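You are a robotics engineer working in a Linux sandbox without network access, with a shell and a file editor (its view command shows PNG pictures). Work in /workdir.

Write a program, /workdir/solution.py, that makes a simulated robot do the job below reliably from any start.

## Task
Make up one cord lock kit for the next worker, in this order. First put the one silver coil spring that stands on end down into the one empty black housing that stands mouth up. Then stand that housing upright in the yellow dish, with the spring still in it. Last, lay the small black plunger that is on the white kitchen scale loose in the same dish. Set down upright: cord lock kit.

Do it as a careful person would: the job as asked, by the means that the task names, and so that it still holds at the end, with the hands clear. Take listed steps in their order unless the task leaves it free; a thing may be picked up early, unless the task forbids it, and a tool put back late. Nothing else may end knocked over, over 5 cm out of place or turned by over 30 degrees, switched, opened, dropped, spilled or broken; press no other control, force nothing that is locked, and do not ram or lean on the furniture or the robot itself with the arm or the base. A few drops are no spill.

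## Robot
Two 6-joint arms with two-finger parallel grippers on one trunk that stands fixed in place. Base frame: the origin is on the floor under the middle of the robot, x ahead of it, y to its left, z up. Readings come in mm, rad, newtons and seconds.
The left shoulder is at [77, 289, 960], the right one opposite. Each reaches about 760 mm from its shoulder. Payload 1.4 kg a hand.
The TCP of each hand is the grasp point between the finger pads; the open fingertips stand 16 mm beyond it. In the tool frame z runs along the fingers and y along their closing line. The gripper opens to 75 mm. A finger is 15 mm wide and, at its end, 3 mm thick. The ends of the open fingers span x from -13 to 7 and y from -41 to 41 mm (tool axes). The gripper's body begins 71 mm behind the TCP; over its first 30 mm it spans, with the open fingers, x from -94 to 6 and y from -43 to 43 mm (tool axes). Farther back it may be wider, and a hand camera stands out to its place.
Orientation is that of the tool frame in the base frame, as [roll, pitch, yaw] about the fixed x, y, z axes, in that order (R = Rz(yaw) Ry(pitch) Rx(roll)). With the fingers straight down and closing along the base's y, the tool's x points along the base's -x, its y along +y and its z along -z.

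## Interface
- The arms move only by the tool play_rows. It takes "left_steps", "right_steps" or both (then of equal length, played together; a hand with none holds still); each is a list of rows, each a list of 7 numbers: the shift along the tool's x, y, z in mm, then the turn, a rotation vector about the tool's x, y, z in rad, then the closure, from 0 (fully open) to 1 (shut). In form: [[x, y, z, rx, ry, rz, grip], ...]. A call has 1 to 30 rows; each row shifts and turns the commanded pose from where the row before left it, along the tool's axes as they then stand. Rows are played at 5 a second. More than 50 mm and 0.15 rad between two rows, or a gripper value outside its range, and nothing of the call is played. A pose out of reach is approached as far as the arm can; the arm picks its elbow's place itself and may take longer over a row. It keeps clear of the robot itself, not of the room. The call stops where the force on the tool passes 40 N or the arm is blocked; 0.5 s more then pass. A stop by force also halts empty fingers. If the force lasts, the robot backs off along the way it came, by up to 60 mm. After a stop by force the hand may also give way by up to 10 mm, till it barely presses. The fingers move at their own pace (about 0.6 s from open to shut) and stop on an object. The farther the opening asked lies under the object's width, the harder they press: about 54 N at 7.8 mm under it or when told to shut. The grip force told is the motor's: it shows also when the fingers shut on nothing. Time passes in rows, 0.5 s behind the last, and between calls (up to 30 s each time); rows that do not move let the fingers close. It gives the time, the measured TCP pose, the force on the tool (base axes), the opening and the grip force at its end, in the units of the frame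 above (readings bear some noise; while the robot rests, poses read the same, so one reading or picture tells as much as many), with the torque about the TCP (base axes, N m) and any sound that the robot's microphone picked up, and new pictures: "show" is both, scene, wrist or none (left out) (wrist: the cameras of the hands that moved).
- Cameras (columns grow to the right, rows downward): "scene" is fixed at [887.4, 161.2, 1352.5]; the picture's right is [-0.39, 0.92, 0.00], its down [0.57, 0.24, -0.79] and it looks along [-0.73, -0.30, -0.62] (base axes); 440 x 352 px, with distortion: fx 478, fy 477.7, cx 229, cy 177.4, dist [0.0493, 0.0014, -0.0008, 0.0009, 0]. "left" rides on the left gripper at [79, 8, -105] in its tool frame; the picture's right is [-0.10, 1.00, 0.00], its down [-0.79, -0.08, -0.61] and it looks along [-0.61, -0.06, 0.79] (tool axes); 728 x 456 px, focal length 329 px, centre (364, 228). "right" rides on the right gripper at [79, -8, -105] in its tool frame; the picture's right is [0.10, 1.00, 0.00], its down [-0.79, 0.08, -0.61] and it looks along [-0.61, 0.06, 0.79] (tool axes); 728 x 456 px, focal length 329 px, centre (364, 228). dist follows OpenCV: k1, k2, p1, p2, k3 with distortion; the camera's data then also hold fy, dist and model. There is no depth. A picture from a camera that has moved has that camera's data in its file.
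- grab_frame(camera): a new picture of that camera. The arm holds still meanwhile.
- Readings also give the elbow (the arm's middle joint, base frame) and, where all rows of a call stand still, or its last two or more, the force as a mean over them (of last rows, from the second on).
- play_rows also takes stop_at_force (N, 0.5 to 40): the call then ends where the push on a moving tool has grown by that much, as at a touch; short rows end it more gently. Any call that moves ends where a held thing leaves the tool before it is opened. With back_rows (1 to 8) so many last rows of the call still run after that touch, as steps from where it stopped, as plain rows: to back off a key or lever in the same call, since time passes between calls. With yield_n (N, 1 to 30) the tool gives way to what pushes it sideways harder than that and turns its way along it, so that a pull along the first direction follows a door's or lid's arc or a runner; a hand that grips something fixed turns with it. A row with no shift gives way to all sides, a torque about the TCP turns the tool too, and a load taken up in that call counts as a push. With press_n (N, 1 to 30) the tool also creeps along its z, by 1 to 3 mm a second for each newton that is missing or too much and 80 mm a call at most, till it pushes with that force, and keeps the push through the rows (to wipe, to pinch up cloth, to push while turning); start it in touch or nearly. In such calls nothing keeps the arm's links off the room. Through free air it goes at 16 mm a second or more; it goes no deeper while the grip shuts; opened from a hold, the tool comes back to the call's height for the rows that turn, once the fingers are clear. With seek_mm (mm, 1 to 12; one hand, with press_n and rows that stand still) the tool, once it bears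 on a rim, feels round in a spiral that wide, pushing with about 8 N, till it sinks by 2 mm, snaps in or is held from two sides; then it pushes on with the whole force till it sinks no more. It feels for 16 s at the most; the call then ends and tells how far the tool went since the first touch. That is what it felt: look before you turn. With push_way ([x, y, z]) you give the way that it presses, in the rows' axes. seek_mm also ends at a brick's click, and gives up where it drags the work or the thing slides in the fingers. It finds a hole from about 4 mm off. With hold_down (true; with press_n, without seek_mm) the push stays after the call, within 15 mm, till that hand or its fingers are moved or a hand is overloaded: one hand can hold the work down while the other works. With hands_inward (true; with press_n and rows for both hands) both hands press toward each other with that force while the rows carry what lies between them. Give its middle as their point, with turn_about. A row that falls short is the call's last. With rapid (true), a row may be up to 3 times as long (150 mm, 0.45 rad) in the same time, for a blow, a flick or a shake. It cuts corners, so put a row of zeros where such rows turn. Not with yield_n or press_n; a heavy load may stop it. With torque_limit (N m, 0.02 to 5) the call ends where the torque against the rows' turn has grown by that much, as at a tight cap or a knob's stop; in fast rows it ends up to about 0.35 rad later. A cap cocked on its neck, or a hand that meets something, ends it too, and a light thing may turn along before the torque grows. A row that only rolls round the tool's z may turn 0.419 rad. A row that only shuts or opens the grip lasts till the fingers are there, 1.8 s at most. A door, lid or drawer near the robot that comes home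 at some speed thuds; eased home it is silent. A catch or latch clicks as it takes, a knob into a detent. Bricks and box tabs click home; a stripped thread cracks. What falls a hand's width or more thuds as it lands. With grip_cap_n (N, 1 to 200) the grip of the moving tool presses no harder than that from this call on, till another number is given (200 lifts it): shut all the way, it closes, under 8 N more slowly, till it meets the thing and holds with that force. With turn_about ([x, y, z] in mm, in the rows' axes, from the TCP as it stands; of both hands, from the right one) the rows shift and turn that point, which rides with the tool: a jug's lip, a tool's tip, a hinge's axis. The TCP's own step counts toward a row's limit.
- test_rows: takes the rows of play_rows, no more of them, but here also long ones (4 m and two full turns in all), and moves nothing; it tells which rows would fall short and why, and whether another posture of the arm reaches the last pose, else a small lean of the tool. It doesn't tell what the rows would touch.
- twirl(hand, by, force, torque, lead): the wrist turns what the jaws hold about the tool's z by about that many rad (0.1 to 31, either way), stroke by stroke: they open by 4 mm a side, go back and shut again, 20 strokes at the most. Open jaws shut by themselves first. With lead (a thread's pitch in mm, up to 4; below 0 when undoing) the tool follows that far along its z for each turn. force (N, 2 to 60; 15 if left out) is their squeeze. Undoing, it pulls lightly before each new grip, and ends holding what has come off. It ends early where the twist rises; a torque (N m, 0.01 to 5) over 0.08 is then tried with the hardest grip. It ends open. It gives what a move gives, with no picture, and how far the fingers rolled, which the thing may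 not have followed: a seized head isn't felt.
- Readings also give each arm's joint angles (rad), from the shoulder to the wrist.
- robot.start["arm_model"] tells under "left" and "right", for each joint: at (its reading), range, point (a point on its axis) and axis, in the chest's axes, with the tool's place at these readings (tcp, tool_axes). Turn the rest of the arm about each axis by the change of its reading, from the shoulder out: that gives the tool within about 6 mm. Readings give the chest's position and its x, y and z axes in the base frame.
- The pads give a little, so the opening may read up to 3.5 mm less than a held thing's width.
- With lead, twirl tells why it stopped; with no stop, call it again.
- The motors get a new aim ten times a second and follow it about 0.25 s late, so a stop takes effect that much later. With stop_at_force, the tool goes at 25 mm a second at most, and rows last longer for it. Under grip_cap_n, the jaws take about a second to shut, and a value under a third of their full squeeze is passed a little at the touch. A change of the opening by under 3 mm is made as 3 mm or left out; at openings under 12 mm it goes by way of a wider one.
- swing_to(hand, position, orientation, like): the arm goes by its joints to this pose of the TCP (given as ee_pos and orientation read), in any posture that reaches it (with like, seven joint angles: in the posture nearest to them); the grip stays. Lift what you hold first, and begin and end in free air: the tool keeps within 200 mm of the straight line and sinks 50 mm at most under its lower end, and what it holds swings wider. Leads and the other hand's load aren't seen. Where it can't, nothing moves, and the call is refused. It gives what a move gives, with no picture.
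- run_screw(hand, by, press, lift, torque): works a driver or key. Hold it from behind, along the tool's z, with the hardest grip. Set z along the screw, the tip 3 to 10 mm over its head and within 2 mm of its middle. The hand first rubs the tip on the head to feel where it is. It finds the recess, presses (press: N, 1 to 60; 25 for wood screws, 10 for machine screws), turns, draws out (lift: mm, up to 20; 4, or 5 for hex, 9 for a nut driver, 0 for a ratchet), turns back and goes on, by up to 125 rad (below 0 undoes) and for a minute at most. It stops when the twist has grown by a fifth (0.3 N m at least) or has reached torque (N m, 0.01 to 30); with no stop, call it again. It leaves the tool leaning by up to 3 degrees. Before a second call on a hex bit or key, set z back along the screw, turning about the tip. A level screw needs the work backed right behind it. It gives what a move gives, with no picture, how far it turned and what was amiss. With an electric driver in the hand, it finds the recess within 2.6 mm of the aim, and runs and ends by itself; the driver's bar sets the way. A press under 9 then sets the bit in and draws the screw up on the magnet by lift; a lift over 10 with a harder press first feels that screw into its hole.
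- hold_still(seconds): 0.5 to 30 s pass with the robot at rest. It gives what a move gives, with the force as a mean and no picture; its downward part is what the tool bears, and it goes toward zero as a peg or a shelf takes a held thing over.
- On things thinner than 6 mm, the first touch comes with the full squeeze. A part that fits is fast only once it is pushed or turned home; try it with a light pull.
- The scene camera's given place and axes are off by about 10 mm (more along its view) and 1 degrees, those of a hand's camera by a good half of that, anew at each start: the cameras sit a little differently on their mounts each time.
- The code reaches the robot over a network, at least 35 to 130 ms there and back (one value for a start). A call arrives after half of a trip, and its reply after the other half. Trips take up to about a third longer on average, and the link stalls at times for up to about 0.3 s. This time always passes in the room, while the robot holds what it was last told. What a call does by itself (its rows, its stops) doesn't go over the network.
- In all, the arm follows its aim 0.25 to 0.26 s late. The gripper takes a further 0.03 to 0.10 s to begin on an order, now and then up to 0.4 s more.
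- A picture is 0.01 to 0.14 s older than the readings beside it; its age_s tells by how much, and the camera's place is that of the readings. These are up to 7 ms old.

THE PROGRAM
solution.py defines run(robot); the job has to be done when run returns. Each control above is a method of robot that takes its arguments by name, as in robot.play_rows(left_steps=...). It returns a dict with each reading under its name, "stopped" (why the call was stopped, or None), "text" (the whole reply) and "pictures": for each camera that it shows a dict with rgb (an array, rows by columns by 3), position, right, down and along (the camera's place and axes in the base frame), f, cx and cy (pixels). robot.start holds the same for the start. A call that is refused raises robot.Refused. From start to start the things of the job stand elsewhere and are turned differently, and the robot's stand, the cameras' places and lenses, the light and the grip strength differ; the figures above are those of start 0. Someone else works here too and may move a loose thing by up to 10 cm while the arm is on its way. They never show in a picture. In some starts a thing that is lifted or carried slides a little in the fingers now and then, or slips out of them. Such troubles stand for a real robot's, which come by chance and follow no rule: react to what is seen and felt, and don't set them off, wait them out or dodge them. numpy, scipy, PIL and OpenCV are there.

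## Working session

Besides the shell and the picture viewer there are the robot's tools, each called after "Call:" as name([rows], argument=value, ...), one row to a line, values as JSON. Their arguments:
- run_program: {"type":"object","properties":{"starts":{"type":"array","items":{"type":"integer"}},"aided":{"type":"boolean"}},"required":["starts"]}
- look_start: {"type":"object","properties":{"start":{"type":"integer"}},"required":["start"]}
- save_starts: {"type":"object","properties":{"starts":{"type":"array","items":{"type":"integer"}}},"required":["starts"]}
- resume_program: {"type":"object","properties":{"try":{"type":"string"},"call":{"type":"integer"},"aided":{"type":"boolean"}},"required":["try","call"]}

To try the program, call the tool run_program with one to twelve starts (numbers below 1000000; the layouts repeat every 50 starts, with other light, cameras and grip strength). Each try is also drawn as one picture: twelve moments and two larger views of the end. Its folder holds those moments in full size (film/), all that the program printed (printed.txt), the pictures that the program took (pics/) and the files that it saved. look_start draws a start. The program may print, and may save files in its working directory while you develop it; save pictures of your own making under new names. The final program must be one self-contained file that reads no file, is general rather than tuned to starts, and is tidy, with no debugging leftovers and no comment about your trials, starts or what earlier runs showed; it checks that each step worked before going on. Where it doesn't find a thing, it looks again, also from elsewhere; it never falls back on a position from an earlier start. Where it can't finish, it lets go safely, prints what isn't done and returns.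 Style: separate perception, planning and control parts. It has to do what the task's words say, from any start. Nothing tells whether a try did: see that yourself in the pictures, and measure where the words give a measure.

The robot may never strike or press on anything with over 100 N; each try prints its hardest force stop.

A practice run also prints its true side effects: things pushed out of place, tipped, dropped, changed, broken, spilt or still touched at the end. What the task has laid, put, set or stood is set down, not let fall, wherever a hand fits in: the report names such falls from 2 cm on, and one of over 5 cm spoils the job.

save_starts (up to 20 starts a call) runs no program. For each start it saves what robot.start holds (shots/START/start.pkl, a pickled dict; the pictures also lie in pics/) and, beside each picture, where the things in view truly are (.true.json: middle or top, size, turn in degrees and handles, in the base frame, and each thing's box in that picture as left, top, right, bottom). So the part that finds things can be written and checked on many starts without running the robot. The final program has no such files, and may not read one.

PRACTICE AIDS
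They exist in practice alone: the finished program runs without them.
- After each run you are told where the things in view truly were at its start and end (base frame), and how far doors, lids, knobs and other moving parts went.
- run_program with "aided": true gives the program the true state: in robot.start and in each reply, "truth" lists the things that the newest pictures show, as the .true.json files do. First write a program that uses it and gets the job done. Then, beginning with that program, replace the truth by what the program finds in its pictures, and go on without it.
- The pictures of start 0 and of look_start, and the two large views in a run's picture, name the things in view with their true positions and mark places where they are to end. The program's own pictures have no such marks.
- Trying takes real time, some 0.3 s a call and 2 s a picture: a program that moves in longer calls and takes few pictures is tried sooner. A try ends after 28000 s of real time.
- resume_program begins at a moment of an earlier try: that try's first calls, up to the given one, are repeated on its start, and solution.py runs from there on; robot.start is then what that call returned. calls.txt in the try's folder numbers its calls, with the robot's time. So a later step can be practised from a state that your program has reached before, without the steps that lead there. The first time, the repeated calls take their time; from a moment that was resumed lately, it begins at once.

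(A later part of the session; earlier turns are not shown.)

```bash
cd /workdir && cat src/f_job.py
```

```text
# ---------------------------------------------------------------- control: looking

class Lookout:
    """Moves the hands' cameras about to calibrate them and to find things."""

    CALIBRATION_VIEWS = ((190, 0, 12, 0), (150, -45, 0, 0), (110, -45, 20, 10), (100, 0, 5, -12), (150, 45, 0, 0),
                         (110, 40, 20, 0), (150, 0, 30, 12), (120, -20, 8, 0), (120, 20, 15, -8), (170, -30, 5, 8))
    SWEEP = ((380, 170), (560, 170), (520, -20), (380, 350))
    AROUND = np.array([(0, 0), (-70, 60), (-70, -60), (70, 0)])

    def __init__(self, robot):
        self.robot, self.world = robot, World(robot.start)
        self.arms = {hand: Arm(robot, hand, self.world) for hand in HANDS}
        self.first_views = [View(robot.start["pictures"]["scene"])] + [self.world.view(hand, robot.start) for hand in HANDS]
        self.active, self.calibrated = None, set()

    def place(self, name):
        return self.world.place(self.world.things[name])

    def activate(self, hand):
        """That arm, with the other one out of its way."""
        for other in HANDS:
            if other != hand and self.active in (None, other):
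                self.arms[other].park()
        self.active = hand
        return self.arms[hand]

    def use(self, hand):
        if hand not in self.calibrated:
            self.calibrate(hand)
        return self.activate(hand)

    def overviews(self, hands, near=None):
        """Sets of wide views from high up: of the surroundings of a place, or else of the whole table."""
        if near is None:
            yield self.first_views
        for hand in hands:
            side = 1 if hand == "left" else -1
            for x, y in np.array(self.SWEEP) * [1, side] if near is None else near[:2] + self.AROUND:
                pose = look_pose(self.world, hand, np.array([x, y, self.world.table]), 240, lead=0.3, least_height=OVER_ALL)
                if pose is not None:
                    self.activate(hand).travel(*pose, OVER_ALL)
                    yield [self.arms[hand].look()]
        if self.active and not self.arms[self.active].held:
            self.arms[self.active].park()
        yield [View(self.robot.grab_frame(camera="scene")["pictures"]["scene"])]

    def calibrate(self, hand):
        """Look at the scale from several poses, with the fingers standing out against it."""
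        world = self.world
        if "scale" in world.things and self.calibrate_over_scale(self.activate(hand)):
            return
        for views in self.overviews(HANDS):
            for _, pose in sorted((locate_scale(view, world.table) for view in views), key=lambda fit: -fit[0]):
                if pose is not None:
                    world.expect("scale", pose, pose[2])
                    if self.calibrate_over_scale(self.activate(hand)):
                        return
        raise Trouble("the scale was not found")

    def calibrate_over_scale(self, arm):
        world, good, fingers = self.world, 0, [0, 0]
        for k, (distance, *angles) in enumerate(self.CALIBRATION_VIEWS):
            pose = look_pose(world, arm.hand, self.place("scale") + SCALE_TOP * UP, distance, *np.radians(angles), -0.06)
            if pose is None:
                continue
            arm.spread((50, 34, 60)[k % 3])
            arm.travel(*pose, 100)
            view = arm.look()
            view.finger_edges = find_fingers(view, 12 if min(fingers) else 40)
            for edges in view.finger_edges:
                fingers[int(edges.points[0, 1] > 0)] += 1
            edges = find_scale(view, world.table, world.things["scale"].pose)
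            if edges is not None:
                world.note(view, "scale", edges)
                good += 1
            world.adjust(view, 4)
            dbg("cal", arm.hand, k, good, fingers, world.things["scale"].pose, world.table)  #DBG
            if good >= 7 and min(fingers) >= 3 or k >= 3 and not good:
                break
        if good >= 3 and min(fingers) >= 1:
            self.calibrated.add(arm.hand)
        return arm.hand in self.calibrated

    def sight(self, arm, name, within=130.0, bearing=False):
        """Take a picture and find a thing within some mm of where it was; tells whether it was found.

        With bearing, the fingertips bear on the table beside it.
        """
        world, view = self.world, arm.look()
        place = self.place(name)
        if name == "dish":
            edges = find_dish(view, world.table, place)
        elif name == "plunger":
            scale = world.support(place)[0] == "scale" and find_scale(view, world.table, world.things["scale"].pose)
            if scale:
                world.note(view, "scale", scale)
            edges = find_plunger(view, place, within, world.dark_things())
        else:
            thing, flat = world.things[name], unit(view.camera.p - place - HOUSING_TOP * UP)[2] < 0.42
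            edges = track_housing(view, place, thing.pose[2]) if name == "housing" and thing.seen and flat else None
            edges = edges or find_upright(view, name, place, within, world.off_scale)
        if edges is not None:
            dbg("see", name, edges.place - place, round(np.degrees(edges.yaw)), getattr(view, "dbg", 0), *(["glint", float(glint_in_mouth(view, edges.place, edges.yaw))] if name == "housing" else []))  #DBG
            world.note(view, name, edges)
        else: dbg("see", name, "NOT FOUND", getattr(view, "dbg", 0))  #DBG
        if bearing and world.things[name].seen:
            view.bears_beside, world.things[name].felt_by = world.things[name], arm.hand
        world.adjust(view)
        self.view = view
        return edges is not None

    def inspect(self, arm, name, within=130.0):
        """Look at a thing from afar and then from near; tells whether it is there."""
        arm.spread(40)
        views = [(110, 0), (90, 0.4), (90, -0.4)] if name == "dish" else [(100, 0), (45, 0.7), (45, -0.7), (45, 0)]
        found = 0
        for k, (distance, swing) in enumerate(views):
            if k == 0 and self.world.things[name].seen and name != "dish":
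                distance = 60
            pose = look_pose(self.world, arm.hand, self.place(name) + 20 * UP, distance, swing, lead=0.15)
            if pose is None:
                continue
            arm.travel(*pose)
            found += self.sight(arm, name, within)
            if found >= 2 and self.world.things[name].seen >= (2 if name == "dish" else 3) or k == 1 and not found:
                break
        return min(found, self.world.things[name].seen) >= 2

    def spring_inside(self, arm):
        """Look steeply into the housing along its long side, from where its cord hole doesn't glint."""
        for distance, swing in ((45, 0.0), (80, 0.3), (80, -0.3)):
            swing += off_line(self.world, arm.hand)
            pose = look_pose(self.world, arm.hand, self.place("housing") + 20 * UP, distance, swing, lead=0.3)
            if pose is None:
                continue
            arm.travel(*pose)
            if self.sight(arm, "housing"):
                place, yaw = self.place("housing"), self.world.things["housing"].pose[2]
                along = abs(unit((self.view.camera.p - place) * [1, 1, 0]) @ heading(yaw)) > 0.75
                if along and glint_in_mouth(self.view, place, yaw) > 1.45:
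                    return True
        return False

    def free_spot(self, hand):
        """The nearest place for the housing that a picture shows to be bare, or None."""
        arm, spots = self.use(hand), work_spots(self.world, hand)
        while spots:
            pose = look_pose(self.world, hand, spots[0], 160, lead=0.22)
            if pose is not None:
                arm.travel(*pose)
                view = arm.look()
                for spot in spots:
                    if is_bare(view, spot):
                        return spot
            spots = [spot for spot in spots if np.linalg.norm(spot - spots[0]) > 70]
        return None

    def leads(self, name, views):
        """Places where these views may show a thing, likeliest first."""
        table = self.world.table
        if name == "dish":
            return [edges.place for edges in (find_dish(view, table) for view in views) if edges is not None]
        found = [spot for view in views for spot in spots(view, table, name == "spring")]
        return [place for _, place in sorted(found, key=lambda spot: -spot[0])
                if place[0] > 200 and self.world.off_scale(place)]

    def locate(self, name, hand=None):
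        """Find a thing from near: where it was last, else by following the leads in wider views."""
        world, tried = self.world, []
        last = self.place(name) if name in world.things else None
        if last is not None and self.inspect(self.use(hand or self.hand_for(last)), name):
            return
        for views in self.overviews([hand] if hand else HANDS if last is None else [self.active], last):
            for place in self.leads(name, views)[:4]:
                chosen = hand or self.hand_for(place)
                if (world.kinematics[chosen].distance(place) > (800 if name == "dish" else 660)
                        or any(np.linalg.norm(place - p) < 25 for p in tried)
                        or last is not None and np.linalg.norm(place - last) > 200):
                    continue
                tried.append(place)
                arm = self.use(chosen)
                world.expect(name, place)
                if self.inspect(arm, name, 70):
                    return
        world.things.pop(name, None)
        raise Trouble(f"the {name} was not found")

    def hand_for(self, place):
        if self.active and self.world.kinematics[self.active].distance(place) < 600:
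            return self.active
        return nearest_hands(self.world, place)[0]


# ---------------------------------------------------------------- control: the job

class Held:
    """A thing between the fingers: its foot's place and its axes in the tool frame, and where it was taken."""

    def __init__(self, name, place, yaw, p, R):
        self.name, self.origin = name, (place, R)
        self.foot, self.axes = R.T @ (place - p) * [1, 0, 1], R.T @ turn(yaw * UP)


class Job(Lookout):
    GRIP_FORCE = {"spring": 4, "housing": 14, "plunger": 12}
    HELD_WIDTH = {"spring": (3.5, 7.5), "housing": (7.5, 13.5), "plunger": (6.0, 22.0)}

    def __init__(self, robot):
        super().__init__(robot)
        self.inserted = self.loaded = False
        self.pull_left = LONGEST_PULL

    def watch(self, arm, thing, bearing=False):
        """Look at a thing that should not have moved; tells whether it was seen."""
        seen = self.sight(arm, thing.name, bearing=bearing)
        if self.world.things[thing.name] is not thing:
            raise Trouble(f"the {thing.name} is no longer where it was")
        return seen

    def straddle(self, grasp, heights):
        """Bring the open fingers down astride a thing through these heights over the hold, looking on the way."""
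        arm, thing, unseen = self.use(grasp.hand), self.world.things[grasp.name], 0
        arm.spread(grasp.opening)
        p, R = grasp.pose(self.world.place(thing))
        arm.travel(p + 40 * UP, R)
        for height in heights:
            unseen = 0 if self.watch(arm, thing) else unseen + 1
            if unseen > 1:
                raise Trouble(f"the {thing.name} is no longer in view")
            arm.move(*grasp.pose(self.world.place(thing) + height * UP), 4, settle=True)
        return arm

    def close_in(self, arm, grasp, height, within):
        """Bring the fingers to rest at a height over the hold, within so many mm along, across and up."""
        thing = self.world.things[grasp.name]
        for slack in np.linspace(1, 1.8, 8):
            self.watch(arm, thing)
            p, R = grasp.pose(self.world.place(thing) + height * UP)
            miss = (p - arm.pose()[0]) @ turn(grasp.yaw * UP)
            dbg("take", grasp.name, "miss", miss)  #DBG
            if (np.abs(miss) < slack * np.array(within)).all():
                return
            arm.move(p, R, 4, settle=True)
        raise Trouble(f"the fingers did not come to rest at the {grasp.name}")

    def feel_table(self, arm, grasp):
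        """Lower the fingers astride a thing till they touch the table, to know how high it is there."""
        world, thing = self.world, self.world.things[grasp.name]
        foot = world.place(thing)
        if grasp.room(world, foot - (arm.tip() - foot)[2] * UP) < 1.5:
            return
        for depth in (6, 12):
            arm.shift((foot[2] - depth - arm.tip()[2]) * UP, 2.0, joints=arm.IN_PLANE)
            dbg("feel", grasp.name, (arm.tip() - foot)[2], np.array(arm.reply[arm.hand + "_contact_force"]))  #DBG
            if (arm.tip() - foot)[2] > 3.5 - depth:
                self.watch(arm, thing, bearing=True)
                dbg("felt", thing.pose[3], world.table, world.place(thing) - foot)  #DBG
                break
        for other in (world.things["spring"], world.things["housing"]):
            if not other.felt_by:
                other.pose[3] = thing.pose[3]

    def take(self, grasp):
        """Close in on a thing and grip it."""
        world, name, thing = self.world, grasp.name, self.world.things[grasp.name]
        over = 2.0 if name == "plunger" else 0.0
        arm = self.straddle(grasp, (22, 9, over))
        if name == "spring" and not thing.felt_by:
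            self.feel_table(arm, grasp)
            arm.move(*grasp.pose(self.place(name)), 4, settle=True)
        self.close_in(arm, grasp, over, (1.2, 0.8, 0.7) if name == "spring" else (1.5, 0.8, 1.5))
        if name == "plunger":
            arm.shift((grasp.pose(self.place(name))[0][2] - arm.pose()[0][2] - 0.5) * UP, 1, settle=True, joints=arm.IN_PLANE)
            self.watch(arm, thing)
            dbg("take", name, "miss", grasp.pose(self.place(name))[0] - arm.pose()[0])  #DBG
        held = Held(name, self.place(name), thing.pose[2], *arm.pose())
        tru(arm)  #DBG
        arm.grip(self.GRIP_FORCE[name])
        dbg("gripped", name, arm.opening, arm.reply[arm.hand + "_finger_force"], held.foot)  #DBG
        least, most = self.HELD_WIDTH[name]
        if not least < arm.opening < most:
            arm.open(grasp.opening)
            world.expect(name, self.place(name), thing.pose[2])
            raise Trouble(f"the grip did not get the {name} right")
        arm.held = held
        del world.things[name]
        return arm

    def lift(self, arm):
        arm.shift((self.world.table + CARRY_HEIGHT - arm.foot()[2]) * UP, 10, tolerance=15)
        arm.look(); tru(arm)  #DBG

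    def set_down(self, arm, place, R, opening, feel=True):
        """Lower the held thing to a place and on till it bears, let go and draw the hand up."""
        arm.carry(place + 8 * UP, R, 6, settle=True)
        for depth in range(0, 13, 3):
            before = (arm.foot() - place)[2]
            arm.carry(place - depth * UP, R, 4)
            height = (arm.foot() - place)[2]
            dbg("set", arm.foot() - place)  #DBG
            if height + depth > 3.5 and before - height < 1.2 or height < 2.5 and not feel:
                break
        held, foot, axes = arm.held, arm.foot(), arm.pose()[1] @ arm.held.axes
        dbg("set", foot - place); arm.look(); tru(arm)  #DBG
        arm.open(opening)
        arm.look(); tru(arm)  #DBG
        self.world.expect(held.name, foot, np.arctan2(axes[1, 0], axes[0, 0]))
        arm.shift(30 * UP, 8)

    def line_up_housing(self, hand, spot=None):
        """Stand the housing on a spot, or where it is, with its long side pointing along that hand's arm."""
        plan = plan_turn(self.world, hand, self.place("housing") if spot is None else spot)
        if plan is None:
            raise Trouble("the housing is out of reach")
        grasp, R = plan
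        dbg("TURN", grasp.hand, np.degrees([grasp.pitch, off_line(self.world, hand)]), spot)  #DBG
        if grasp.hand != self.active:
            self.locate("housing", grasp.hand)
        arm = self.take(grasp)
        if spot is None:
            spot = np.r_[arm.foot()[:2], self.world.table]
            arm.shift(9 * UP, 5)
            arm.carry(spot + 9 * UP, R, 8)
        else:
            self.lift(arm)
            arm.carry(spot + CARRY_HEIGHT * UP, R, 22)
        self.set_down(arm, spot, R, 22)
        self.locate("housing", hand)

    def spring_into_housing(self):
        world = self.world
        self.locate("spring")
        hand = nearest_hands(world, self.place("spring"), self.place("housing"))[0]
        if hand != self.active:
            self.locate("spring", hand)
            self.locate("housing", hand)
        awkward = world.kinematics[hand].distance(self.place("housing")) > UPRIGHT_REACH or not plan_spring(world, hand)
        spot = self.free_spot(hand) if awkward else None
        if spot is not None or abs(off_line(world, hand)) > 0.2:
            self.line_up_housing(hand, spot)
        grasp = plan_spring(world, hand)
        if grasp is None:
            raise Trouble("the spring is out of reach")
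        dbg("SPRING", grasp.hand, np.degrees([grasp.pitch, off_line(world, hand)]))  #DBG
        beside = Grasp(hand, "housing", along_housing(world, hand), grasp.pitch, HOUSING_WAYS[0][1])
        if not world.things["housing"].felt_by and beside.room(world, self.place("housing")) > 3:
            self.feel_table(self.straddle(beside, (20, 0)), beside)
            self.arms[hand].shift(30 * UP, 8)
        arm = self.take(grasp)
        self.lift(arm)
        for _ in range(5):
            if self.insert(arm, self.over_housing(arm, grasp)):
                self.inserted = True
                return self.seat_spring(hand)
        raise Trouble("the spring did not go into the housing")

    def over_housing(self, arm, grasp):
        """Carry the held spring to over the housing, wherever that now is; gives the hand's axes."""
        world = self.world
        for _ in range(3):
            housing, R = world.things["housing"], grasp.turned(along_housing(world, arm.hand))
            arm.carry(np.r_[housing.pose[:2], world.table + CARRY_HEIGHT], R, 22)
            if not self.sight(arm, "housing"):
                self.locate("housing", arm.hand)
            elif world.things["housing"] is housing:
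                return R
            if abs(off_line(world, arm.hand)) > 0.4:
                raise Trouble("the housing has been turned")
            world.things["housing"].pose[3] = housing.pose[3]
        raise Trouble("the housing doesn't stay in view")

    def hover(self, arm, R):
        """Bring the held spring to rest right over the mouth; tells whether it got there."""
        housing = self.world.things["housing"]
        seen = housing.seen
        arm.carry(self.place("housing") + (HOUSING_TOP + 12) * UP, R, 4, settle=True)
        for slack in np.linspace(1, 2, 12):
            along, across, height = self.aim_spring(arm)
            if not 3.5 < height < 8.5 or abs(along) > 1.2 * slack or abs(across) > 1.5:
                arm.carry(self.place("housing") + (HOUSING_TOP + 6) * UP, R, 4, settle=True)
            elif abs(across) > 0.2 * slack:
                arm.sidestep(across)
            else:
                return self.world.things["housing"] is housing and housing.seen > seen
        return False

    def sink(self, arm, depth, settle=False):
        """Take the held spring's foot to a depth in the middle of the mouth; gives how far off and how deep it got."""
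        along, _, height = self.spring_offset(arm)
        arm.shift(-along * heading(arm.kinematics.bearing(arm.foot())) - (height + depth) * UP, 2.0,
                  settle=settle, joints=arm.IN_PLANE)
        along, _, height = self.spring_offset(arm)
        dbg("sink", depth, settle, along, -height); arm.look(); tru(arm)  #DBG
        return abs(along), -height

    def insert(self, arm, R):
        """Lower the held spring into the mouth and let go of it over the bore; tells whether it got there."""
        if self.hover(arm, R):
            off, depth = self.sink(arm, 4.5)
            if off < 1.9 and 1.6 < depth < 2.8:
                off, depth = self.sink(arm, 5.5)
            for slack in np.linspace(0.5, 1.3, 6) if off < 1.9 and depth > 2.8 else ():
                if off < slack and 3.5 < depth < 7.7:
                    arm.open(15)
                    arm.look(); tru(arm)  #DBG
                    arm.shift(30 * UP, 8)
                    return True
                off, depth = self.sink(arm, 5.8, settle=True)
        arm.shift((12 - self.spring_offset(arm)[2]) * UP, 3, joints=arm.IN_PLANE)
        return False

    def seat_spring(self, hand):
        """Pinch along the mouth just over its rim, till nothing is felt there: that rights a spring which has caught."""
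        world, arm = self.world, self.arms[hand]
        grasp = next(holds(world, [hand], "housing", MOUTH_WAYS), None)
        if grasp is None:
            return
        world.expect("housing", self.place("housing"), world.things["housing"].pose[2])
        self.sight(arm, "housing")
        over = HOUSING_TOP + 2.5 - lowest_tip(*grasp.pose(np.zeros(3)), 0)[2]
        self.straddle(grasp, (over + 10, over))
        for _ in range(4):
            self.close_in(arm, grasp, over, (2.5, 0.7, 0.9))
            arm.grip(self.GRIP_FORCE["spring"])
            width = arm.opening
            dbg("PINCH", width, (arm.tip() - self.place("housing"))[2]); arm.look(); tru(arm)  #DBG
            arm.open(grasp.opening)
            if width < EMPTY:
                return
            over += 1.5 * (width > self.HELD_WIDTH["spring"][1])
        raise Trouble("the spring does not drop into the housing")

    def spring_offset(self, arm):
        """The held spring's foot from the mouth: how far beyond it, to its right and over it."""
        R, off = arm.pose()[1], arm.foot() - self.place("housing") - HOUSING_TOP * UP
        return -off @ unit(R[:, 0] * [1, 1, 0]), -off @ unit(R[:, 1] * [1, 1, 0]), off[2]

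    def aim_spring(self, arm):
        """Look at the held spring and the mouth beyond it; gives the spring's offset."""
        world, view, held = self.world, arm.look(), arm.held
        if self.spring_offset(arm)[2] > 3:
            slide = spring_slide(view, held.foot, held.axes)
            dbg("  slide", slide)  #DBG
        mask = np.zeros(view.grey.shape, np.uint8)
        fill_hull(mask, view.tool_camera.project(held.foot + SHAPES["spring"] @ held.axes.T))
        clear = view.clear * (1 - cv2.dilate(mask, disc(3)))
        edges = trace_mouth(view, self.place("housing"), world.things["housing"].pose[2], clear)
        dbg("  mouth", None if edges is None else (edges.place - self.place("housing"), len(edges.points)))  #DBG
        if edges is not None:
            world.note(view, "housing", edges)
        world.adjust(view)
        dbg("aim", np.array(self.spring_offset(arm))); tru(arm)  #DBG
        return self.spring_offset(arm)

    def draw_dish_nearer(self, hand, p, R, pull):
        """Take the dish by its near rim and slide it a little toward the robot."""
        dbg("PULL", hand, pull)  #DBG
        arm, dish = self.use(hand), self.world.things["dish"]
        rim = p - self.place("dish")
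        arm.spread(32)
        arm.travel(p - 45 * R[:, 2], R)
        for back in (30, 0):
            if not self.sight(arm, "dish") or self.world.things["dish"] is not dish:
                raise Trouble("the dish is no longer where it was")
            arm.move(self.place("dish") + rim - back * R[:, 2], R, 8, settle=True)
        arm.look(); tru(arm)  #DBG
        arm.open(9)
        arm.look(); tru(arm); dbg(arm.opening)  #DBG
        arm.shift(pull, 5)
        arm.look(); tru(arm)  #DBG
        arm.open(32)
        arm.shift(-30 * R[:, 2], 8)
        before = self.place("dish")
        self.world.expect("dish", before + pull)
        self.locate("dish", hand)
        self.pull_left -= np.linalg.norm(self.place("dish") - before)
        tru(arm); dbg("left", self.pull_left)  #DBG

    def over_dish(self, arm, grasp, spot_for):
        """Carry the held thing to over its spot in the dish; gives that spot and the hand's axes."""
        checked = None
        for _ in range(4):
            dish, found = self.world.things["dish"], spot_for(self.world, grasp)
            if found is None:
                break
            spot, R = found
            arm.carry(np.r_[spot[:2], self.world.table + OVER_RIM], R, 22)
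            tru(arm)  #DBG
            before = self.place("dish")
            if not self.sight(arm, "dish") and dish is not checked:
                self.locate("dish", arm.hand)
                checked = self.world.things["dish"]
            elif self.world.things["dish"] is dish:
                return spot + self.place("dish") - before, R
        raise Trouble("no spot in the dish is in reach")

    def housing_into_dish(self):
        world = self.world
        self.locate("dish")
        hands = nearest_hands(world, self.place("dish"))
        if not serves_dish(world, hands[0], PITCHES[-2]):
            plan = plan_pull(world, self.pull_left) if self.pull_left > 10 else None
            if plan is not None:
                return self.draw_dish_nearer(*plan)
            if not serves_dish(world, hands[0], PITCHES[-1]):
                raise Trouble("the dish is out of reach")
        grasp = plan_housing(world, hands)
        if grasp is None:
            return self.line_up_housing(hands[0])
        dbg("HOUSING", grasp.hand, np.degrees([grasp.pitch, off_line(world, grasp.hand)]))  #DBG
        if grasp.hand != self.active:
            self.locate("dish", grasp.hand)
        self.locate("housing", grasp.hand)
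        grasp = plan_housing(world, [grasp.hand]) or grasp
        arm = self.take(grasp)
        self.lift(arm)
        self.set_down(arm, *self.over_dish(arm, grasp, housing_spot), 21)

    def plunger_into_dish(self):
        grasp = plan_plunger(self.world)
        if grasp is None:
            raise Trouble("no hand reaches both the plunger and the dish")
        dbg("PLUNGER", grasp.hand, np.degrees(grasp.pitch), grasp.opening)  #DBG
        if grasp.hand != self.active:
            self.locate("plunger", grasp.hand)
        arm = self.take(grasp)
        self.lift(arm)
        self.set_down(arm, *self.over_dish(arm, grasp, plunger_spot), arm.opening + 7, False)

    def in_dish(self, name):
        return self.world.support(self.place(name))[0] == "dish"

    def next_step(self):
        """Look at how the work stands; gives the step to do, or None if all is done."""
        self.locate("housing")
        if self.inserted and not self.loaded:
            self.inserted = self.loaded = self.spring_inside(self.arms[self.active])
        if not self.loaded:
            return self.spring_into_housing
        if not self.in_dish("housing"):
            return self.housing_into_dish
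        if "plunger" not in self.world.things:
            self.world.expect("plunger", self.place("scale"))
        if self.in_dish("plunger") and len(dark_marks(self.view, dish_floor(self.world), 36, self.world.dark_things())):
            return None
        self.locate("plunger")
        return None if self.in_dish("plunger") else self.plunger_into_dish

    def recover(self):
        """Stand whatever the hand still holds back where it was taken, and draw the hand up."""
        arm = self.arms[self.active]
        if arm.held and arm.opening < EMPTY:
            self.world.expect(arm.held.name, arm.foot())
            arm.open(20)
        if arm.stopped:
            arm.regain()
        if arm.held:
            place, R = arm.held.origin
            arm.shift(max(self.world.table + OVER_RIM - arm.foot()[2], 0) * UP, 10, tolerance=np.inf)
            arm.carry(np.r_[place[:2], self.world.table + OVER_RIM], R, 22)
            self.set_down(arm, place, R, arm.opening + 10)
        arm.rise(60)

    def work(self):
        """Do step after step, and try again after a trouble; gives what is left undone, or None."""
        troubles = []
        for _ in range(16):
            try:
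                if self.active:
                    self.recover()
                if len(troubles) >= 6:
                    break
                step = self.next_step()
                if step is None:
                    return None
                step()
            except (Trouble, self.robot.Refused) as trouble:
                troubles.append(str(trouble))
                dbg("TROUBLE", trouble); print(len(_REC), trouble)  #DBG
                self.arms[self.active].look(); tru(self.arms[self.active])  #DBG
                if "not found" in str(trouble): break  #DBG
        return troubles[-1] if troubles else "the steps did not hold"


def run(robot):
    job = Job(robot)
    trouble = job.work()
    if trouble:
        print("Not done:", trouble)
    job.arms[job.active].park()
```

```bash
cd /workdir && cat src/a_geom.py src/c_world.py
```

```text
import cv2
import numpy as np
from scipy.ndimage import map_coordinates
from scipy.spatial.transform import Rotation

UP = np.array([0.0, 0.0, 1.0])
HANDS = ("right", "left")
TIP, CAMERA = 16.0, np.array([79.0, 0.0, -105.0])


def unit(v):
    return v / np.linalg.norm(v, axis=-1, keepdims=True)


def turn(rotvec):
    return cv2.Rodrigues(np.asarray(rotvec, float))[0]


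def rotvec(R):
    return Rotation.from_matrix(R).as_rotvec()


def wrap(angle, period=2 * np.pi):
    return (angle + period / 2) % period - period / 2


def heading(yaw):
    return np.array([np.cos(yaw), np.sin(yaw), 0.0])


def tool_axes(yaw, pitch=0.0):
    """Fingers down, leaning forward by pitch toward the heading yaw; they close level."""
    return turn(yaw * UP) @ turn([0, -pitch, 0]) @ np.diag([-1.0, 1.0, -1.0])


class Kinematics:
    """The six moving joints of one arm."""

    JOINTS = [0, 1, 3, 4, 5, 6]
    STRAIGHT_ELBOW = 0.24
    LINK_KG = (0.0, 1.4, 1.0, 0.45, 0.4, 0.7)

    def __init__(self, start, hand):
        model = start["arm_model"][hand]
        self.at, self.range, self.point, axis = (
            np.array(model[key], float)[self.JOINTS] for key in ("at", "range", "point", "axis"))
        self.axis = unit(axis)
        self.tcp = np.array(model["tcp"], float)
        self.axes = Rotation.from_matrix(np.array(model["tool_axes"]).T).as_matrix()
        self.chest = np.array(start["chest position"], float)
        self.shoulder = self.chest + self.point[0]

    def chain(self, q):
        """The tool's pose, and each joint's axis and place."""
        R, t, axes, points = np.eye(3), self.chest, [], []
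        for axis, point, change in zip(self.axis, self.point, q - self.at):
            axes.append(R @ axis)
            points.append(R @ point + t)
            R = R @ turn(axis * change)
            t = points[-1] - R @ point
        return R @ self.tcp + t, R @ self.axes, np.array(axes), np.array(points)

    def forward(self, q):
        return self.chain(q)[:2]

    def jacobian(self, q):
        p, _, axes, points = self.chain(q)
        return np.vstack([np.cross(axes, p - points).T, axes.T])

    def gravity(self, q):
        """Rough torque of the arm's own weight at each joint, in N m."""
        p, _, axes, points = self.chain(q)
        middles = (points + np.vstack([points[1:], p])) / 2
        weights = -9.81e-3 * np.array(self.LINK_KG)[:, None] * UP
        return np.array([axes[j] @ np.cross(middles[j:] - points[j], weights[j:]).sum(0)
                         for j in range(6)])

    def inverse(self, p, R, q, margin=0.0, bend=0.0):
        """Joints nearest to the pose within the limits, and by how many mm they miss it."""
        low, high = self.range[:, 0] + margin, self.range[:, 1] - margin
        low[2] = self.STRAIGHT_ELBOW + bend
        weight = np.array([1, 1, 1, 150, 150, 150.0])
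        q = np.clip(q, low, high)
        for _ in range(60):
            here, axes = self.forward(q)
            miss = np.r_[p - here, rotvec(R @ axes.T)] * weight
            J = self.jacobian(q) * weight[:, None]
            push = J.T @ miss
            J[:, ((q <= low) & (push < 0)) | ((q >= high) & (push > 0))] = 0
            step = np.linalg.solve(J.T @ J + 4 * np.eye(6), J.T @ miss)
            if np.abs(step).max() < 1e-6:
                break
            q = np.clip(q + step * min(1, 0.3 / np.abs(step).max()), low, high)
        return q, np.linalg.norm(miss)

    def bearing(self, p):
        """The heading from the shoulder to a point."""
        return np.arctan2(p[1] - self.shoulder[1], p[0] - self.shoulder[0])

    def distance(self, p):
        return np.hypot(p[0] - self.shoulder[0], p[1] - self.shoulder[1])

    def posture(self, p, R, margin=0.1, bend=0.35):
        """Joints for the pose with room to spare, or None."""
        first = self.at[0] + self.axis[0, 2] * wrap(self.bearing(p) - self.bearing(self.chest + self.point[2]))
        q, miss = self.inverse(p, R, np.array([first, 0.6, 1.4, 0.8, 1.57, 0.0]), margin, bend)
        return q if miss < 0.2 and self.clears_body(p, R) else None

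    def clears_body(self, p, R):
        """Whether the hand keeps off the arm's own column and the robot's stand."""
        tip, camera = p + TIP * R[:, 2], p + R @ CAMERA
        return self.distance(camera) > 100 and all(x > 230 or z > 870 for x, _, z in (tip, camera))


# ---------------------------------------------------------------- perception: calibration

class Thing:
    """A thing for as long as it stays in one place; level is its foot's height over the table.

    Its pose is x, y, yaw and by how much higher the table is there for the hand that has felt it.
    """

    def __init__(self, name, place, yaw, level):
        self.name, self.pose, self.level = name, np.array([place[0], place[1], yaw, 0.0]), level
        self.seen, self.felt_by = 0, None


class World:
    """Fits the arms' errors and the things' places to all pictures together.

    An arm's errors are its joints' offsets, their sag under load, the shift and turn of the
    camera on its mount and how far bright things bleed in its pictures. Each picture also
    has the play that the joints had at that moment.
    """

    OFFSET, SAG, SHIFT, SPIN, BLEED = slice(0, 6), slice(6, 12), slice(12, 15), slice(15, 18), 18
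    ARM_SPREAD = np.r_[[0.03] * 6, [1e-6, 0.002, 0.004, 0.02, 0.02, 1e-6], [5.0] * 3, [0.008] * 3, 0.5]
    PLAY_SPREAD = np.array([0.0025, 0.001, 0.001, 0.0015, 0.002, 0.002])
    TABLE, TABLE_SPREAD, TOUCH_SPREAD = 750.0, 3.0, 0.2
    PIXEL_SPREAD = {"scale": 0.25, "dish": 1.0, "spring": 0.35, "housing": 0.2, "plunger": 0.5}

    def __init__(self, start):
        self.kinematics = {hand: Kinematics(start, hand) for hand in HANDS}
        self.errors = {hand: np.zeros(19) for hand in HANDS}
        self.mounts = {}
        for hand, kinematics in self.kinematics.items():
            p, R = kinematics.forward(kinematics.at)
            camera = View(start["pictures"][hand]).camera
            self.mounts[hand] = R.T @ (camera.p - p), R.T @ camera.R
        self.table = self.TABLE
        self.views, self.things = [], {}

    def view(self, hand, reply, play=0.0):
        """The view that a reply holds, placed by the calibration so far."""
        view, kinematics = HandView(reply["pictures"][hand], hand, reply[hand + "_width"]), self.kinematics[hand]
        R = view.camera.R @ self.mounts[hand][1].T
        read = np.array(reply[hand + "_joint angles"])[Kinematics.JOINTS]
        view.joints = kinematics.inverse(view.camera.p - R @ self.mounts[hand][0], R, read, -0.1, -0.1)[0]
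        view.torque, view.play = kinematics.gravity(view.joints), np.zeros(6) + play
        self.place_view(view)
        view.mask_gripper(5 if any(v.finger_edges for v in self.views if v.hand == hand) else 20)
        return view

    def joint_errors(self, hand, torque):
        return self.errors[hand][self.OFFSET] + self.errors[hand][self.SAG] * torque

    def place_view(self, view):
        errors, (shift, axes) = self.errors[view.hand], self.mounts[view.hand]
        q = view.joints + self.joint_errors(view.hand, view.torque) + view.play
        p, R, joint_axes, joint_points = self.kinematics[view.hand].chain(q)
        shift, axes = shift + errors[self.SHIFT], turn(errors[self.SPIN]) @ axes
        view.tool = p, R
        view.tool_camera = Camera(shift, axes, view.f, view.centre)
        view.camera = Camera(p + R @ shift, R @ axes, view.f, view.centre)
        return joint_axes, joint_points

    def place(self, thing):
        return np.r_[thing.pose[:2], self.table + thing.level + thing.pose[3]]

    def support(self, place):
        """The name of what a small thing at a place rests on, and that one's height over the table."""
        dish, scale = self.things.get("dish"), self.things.get("scale")
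        if dish and np.linalg.norm(place[:2] - dish.pose[:2]) < DISH_RADIUS - 12:
            return "dish", DISH_FLOOR
        if scale and (np.abs((place[:2] - scale.pose[:2]) @ turn(scale.pose[2] * UP)[:2, :2]) < np.array(SCALE_SIZE) / 2).all():
            return "scale", SCALE_TOP
        return "table", 0.0

    def off_scale(self, place):
        return self.support(place)[0] != "scale"

    def dark_things(self):
        """Places of what could be taken for the plunger: the housing, and the key in any corner of the scale."""
        scale = self.things["scale"]
        places = list(self.place(scale) + plate(*2 * np.array(SCALE_KEY), SCALE_TOP)[::6] @ turn(scale.pose[2] * UP).T)
        if "housing" in self.things:
            places += [self.place(self.things["housing"]) + z * UP for z in (4, 12, 20)]
        return places

    def expect(self, name, place, yaw=0.0):
        """Take a thing to be at a place where it has not been seen yet."""
        last = self.things.get(name)
        thing = self.things[name] = Thing(name, place, yaw, 0.0 if name in ("scale", "dish") else self.support(place)[1])
        if last and last.felt_by and np.linalg.norm(place[:2] - last.pose[:2]) < 20:
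            thing.pose[3], thing.felt_by = last.pose[3], last.felt_by

    def note(self, view, name, edges):
        """Take in a sighting. One that is too far from the last place to be an error starts a new place."""
        if name in self.things and self.things[name].felt_by not in (None, view.hand):
            del self.things[name]
        thing, sight = self.things.get(name), view.camera.p - edges.place
        tolerance = (4 + 0.03 * np.linalg.norm(sight)) / max(unit(sight)[2], 0.5)
        if name == "scale" and thing.seen < 2:
            tolerance = 80
        if (thing is None or not thing.seen or np.linalg.norm(edges.place[:2] - thing.pose[:2]) > tolerance
                or name not in ("spring", "dish") and abs(wrap(edges.yaw - thing.pose[2], np.pi)) > 0.25):
            self.expect(name, edges.place, edges.yaw)
            thing = self.things[name]
        if name in ("spring", "dish"):
            edges.points = edges.points @ turn(edges.yaw * UP).T
            thing.pose[2] = 0.0
        elif abs(wrap(edges.yaw - thing.pose[2])) > np.pi / 2:
            edges.points = edges.points * [-1, -1, 1]
        thing.seen += 1
        view.sightings.append((thing, edges))

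    def equations(self, view, columns, size):
        """The view's weighted pixel errors, and their slopes by the unknowns and by its play."""
        joint_axes, joint_points = self.place_view(view)
        arm, bleed = columns[view.hand], self.errors[view.hand][self.BLEED]
        errors, slopes = [], []
        for thing, edges in [(None, edges) for edges in view.finger_edges] + view.sightings:
            J = np.zeros((len(edges.points), size + 6))
            own = J[:, arm:arm + 19]
            if thing is None:
                camera, R, X, spread = view.tool_camera, np.eye(3), edges.points, 0.15
            else:
                camera, R, spread = view.camera, view.tool[1], self.PIXEL_SPREAD[thing.name] * edges.roughness
                arms = edges.points @ turn(thing.pose[2] * UP).T
                X = self.place(thing) + arms
            error = ((camera.project(X) - edges.seen) * edges.normals).sum(1)
            slope = camera.slope(X, edges.normals)
            own[:, self.SHIFT] = -slope @ R
            own[:, self.SPIN] = -np.cross(X - camera.p, slope) @ R
            if thing is not None:
                by_joint = -np.einsum("njk,nk->nj", np.cross(joint_axes, X[:, None] - joint_points), slope)
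                own[:, self.OFFSET], own[:, self.SAG], J[:, size:] = by_joint, by_joint * view.torque, by_joint
                J[:, 0] = J[:, columns[thing] + 3] = slope[:, 2]
                J[:, columns[thing]:columns[thing] + 2] = slope[:, :2]
                if thing.name not in ("spring", "dish"):
                    J[:, columns[thing] + 2] = np.cross(arms, slope)[:, 2]
            if thing is None or thing.name == "scale":
                own[:, self.BLEED] = -1 if thing is None else 1
                error = error + bleed * own[:, self.BLEED]
            elif thing.name != "dish":
                error, J = error - error.mean(), J - J.mean(0)
            weight = 1 / (spread * np.sqrt(len(error) / 4)) / np.sqrt(1 + np.mean(error ** 2) / (4 * spread + 1) ** 2)
            errors.append(error * weight)
            slopes.append(J * weight)
        if view.bears_beside:
            tip, J = lowest_tip(*view.tool, view.opening), np.zeros((1, size + 6))
            own, by_joint = J[:, arm:arm + 19], np.cross(joint_axes, tip - joint_points)[:, 2]
            own[:, self.OFFSET], own[:, self.SAG], J[:, size:] = by_joint, by_joint * view.torque, by_joint
            J[:, 0] = J[:, columns[view.bears_beside] + 3] = -1
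            errors.append([(tip - self.place(view.bears_beside))[2] / self.TOUCH_SPREAD])
            slopes.append(J / self.TOUCH_SPREAD)
        return np.concatenate(errors), np.vstack(slopes)

    def adjust(self, view, rounds=3):
        """Add a view and fit everything anew."""
        if view.sightings or view.finger_edges or view.bears_beside:
            self.views.append(view)
        for earlier in self.views[:-1]:
            earlier.rgb = earlier.grey = earlier.clear = None
        things = list({thing: None for v in self.views for thing, _ in v.sightings})
        columns = {hand: 1 + 19 * k for k, hand in enumerate(HANDS)}
        columns.update({thing: 39 + 4 * k for k, thing in enumerate(things)})
        size = 39 + 4 * len(things)
        felt = [v.bears_beside for v in self.views]
        spreads = [[1e3, 1e3, 3, 10 if thing in felt else 1e-3] for thing in things]
        firmness = 1 / np.concatenate([[self.TABLE_SPREAD], self.ARM_SPREAD, self.ARM_SPREAD, *spreads]) ** 2
        for _ in range(rounds):
            now = np.concatenate([[self.table - self.TABLE], *self.errors.values(), np.zeros(size - 39)])
            H, g, plays = np.diag(firmness), firmness * now, []
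            for v in self.views:
                error, J = self.equations(v, columns, size)
                shared, own = J[:, :size], J[:, size:]
                inverse = np.linalg.inv(own.T @ own + np.diag(self.PLAY_SPREAD ** -2))
                link, pull = shared.T @ own, own.T @ error + v.play / self.PLAY_SPREAD ** 2
                H += shared.T @ shared - link @ inverse @ link.T
                g += shared.T @ error - link @ inverse @ pull
                plays.append((inverse, link, pull))
            step = -np.linalg.solve(H, g)
            self.table += step[0]
            for hand in HANDS:
                self.errors[hand] += step[columns[hand]:columns[hand] + 19]
            for thing in things:
                thing.pose += step[columns[thing]:columns[thing] + 4]
            for v, (inverse, link, pull) in zip(self.views, plays):
                v.play -= inverse @ (pull + link.T @ step)
        self.place_view(view)
```

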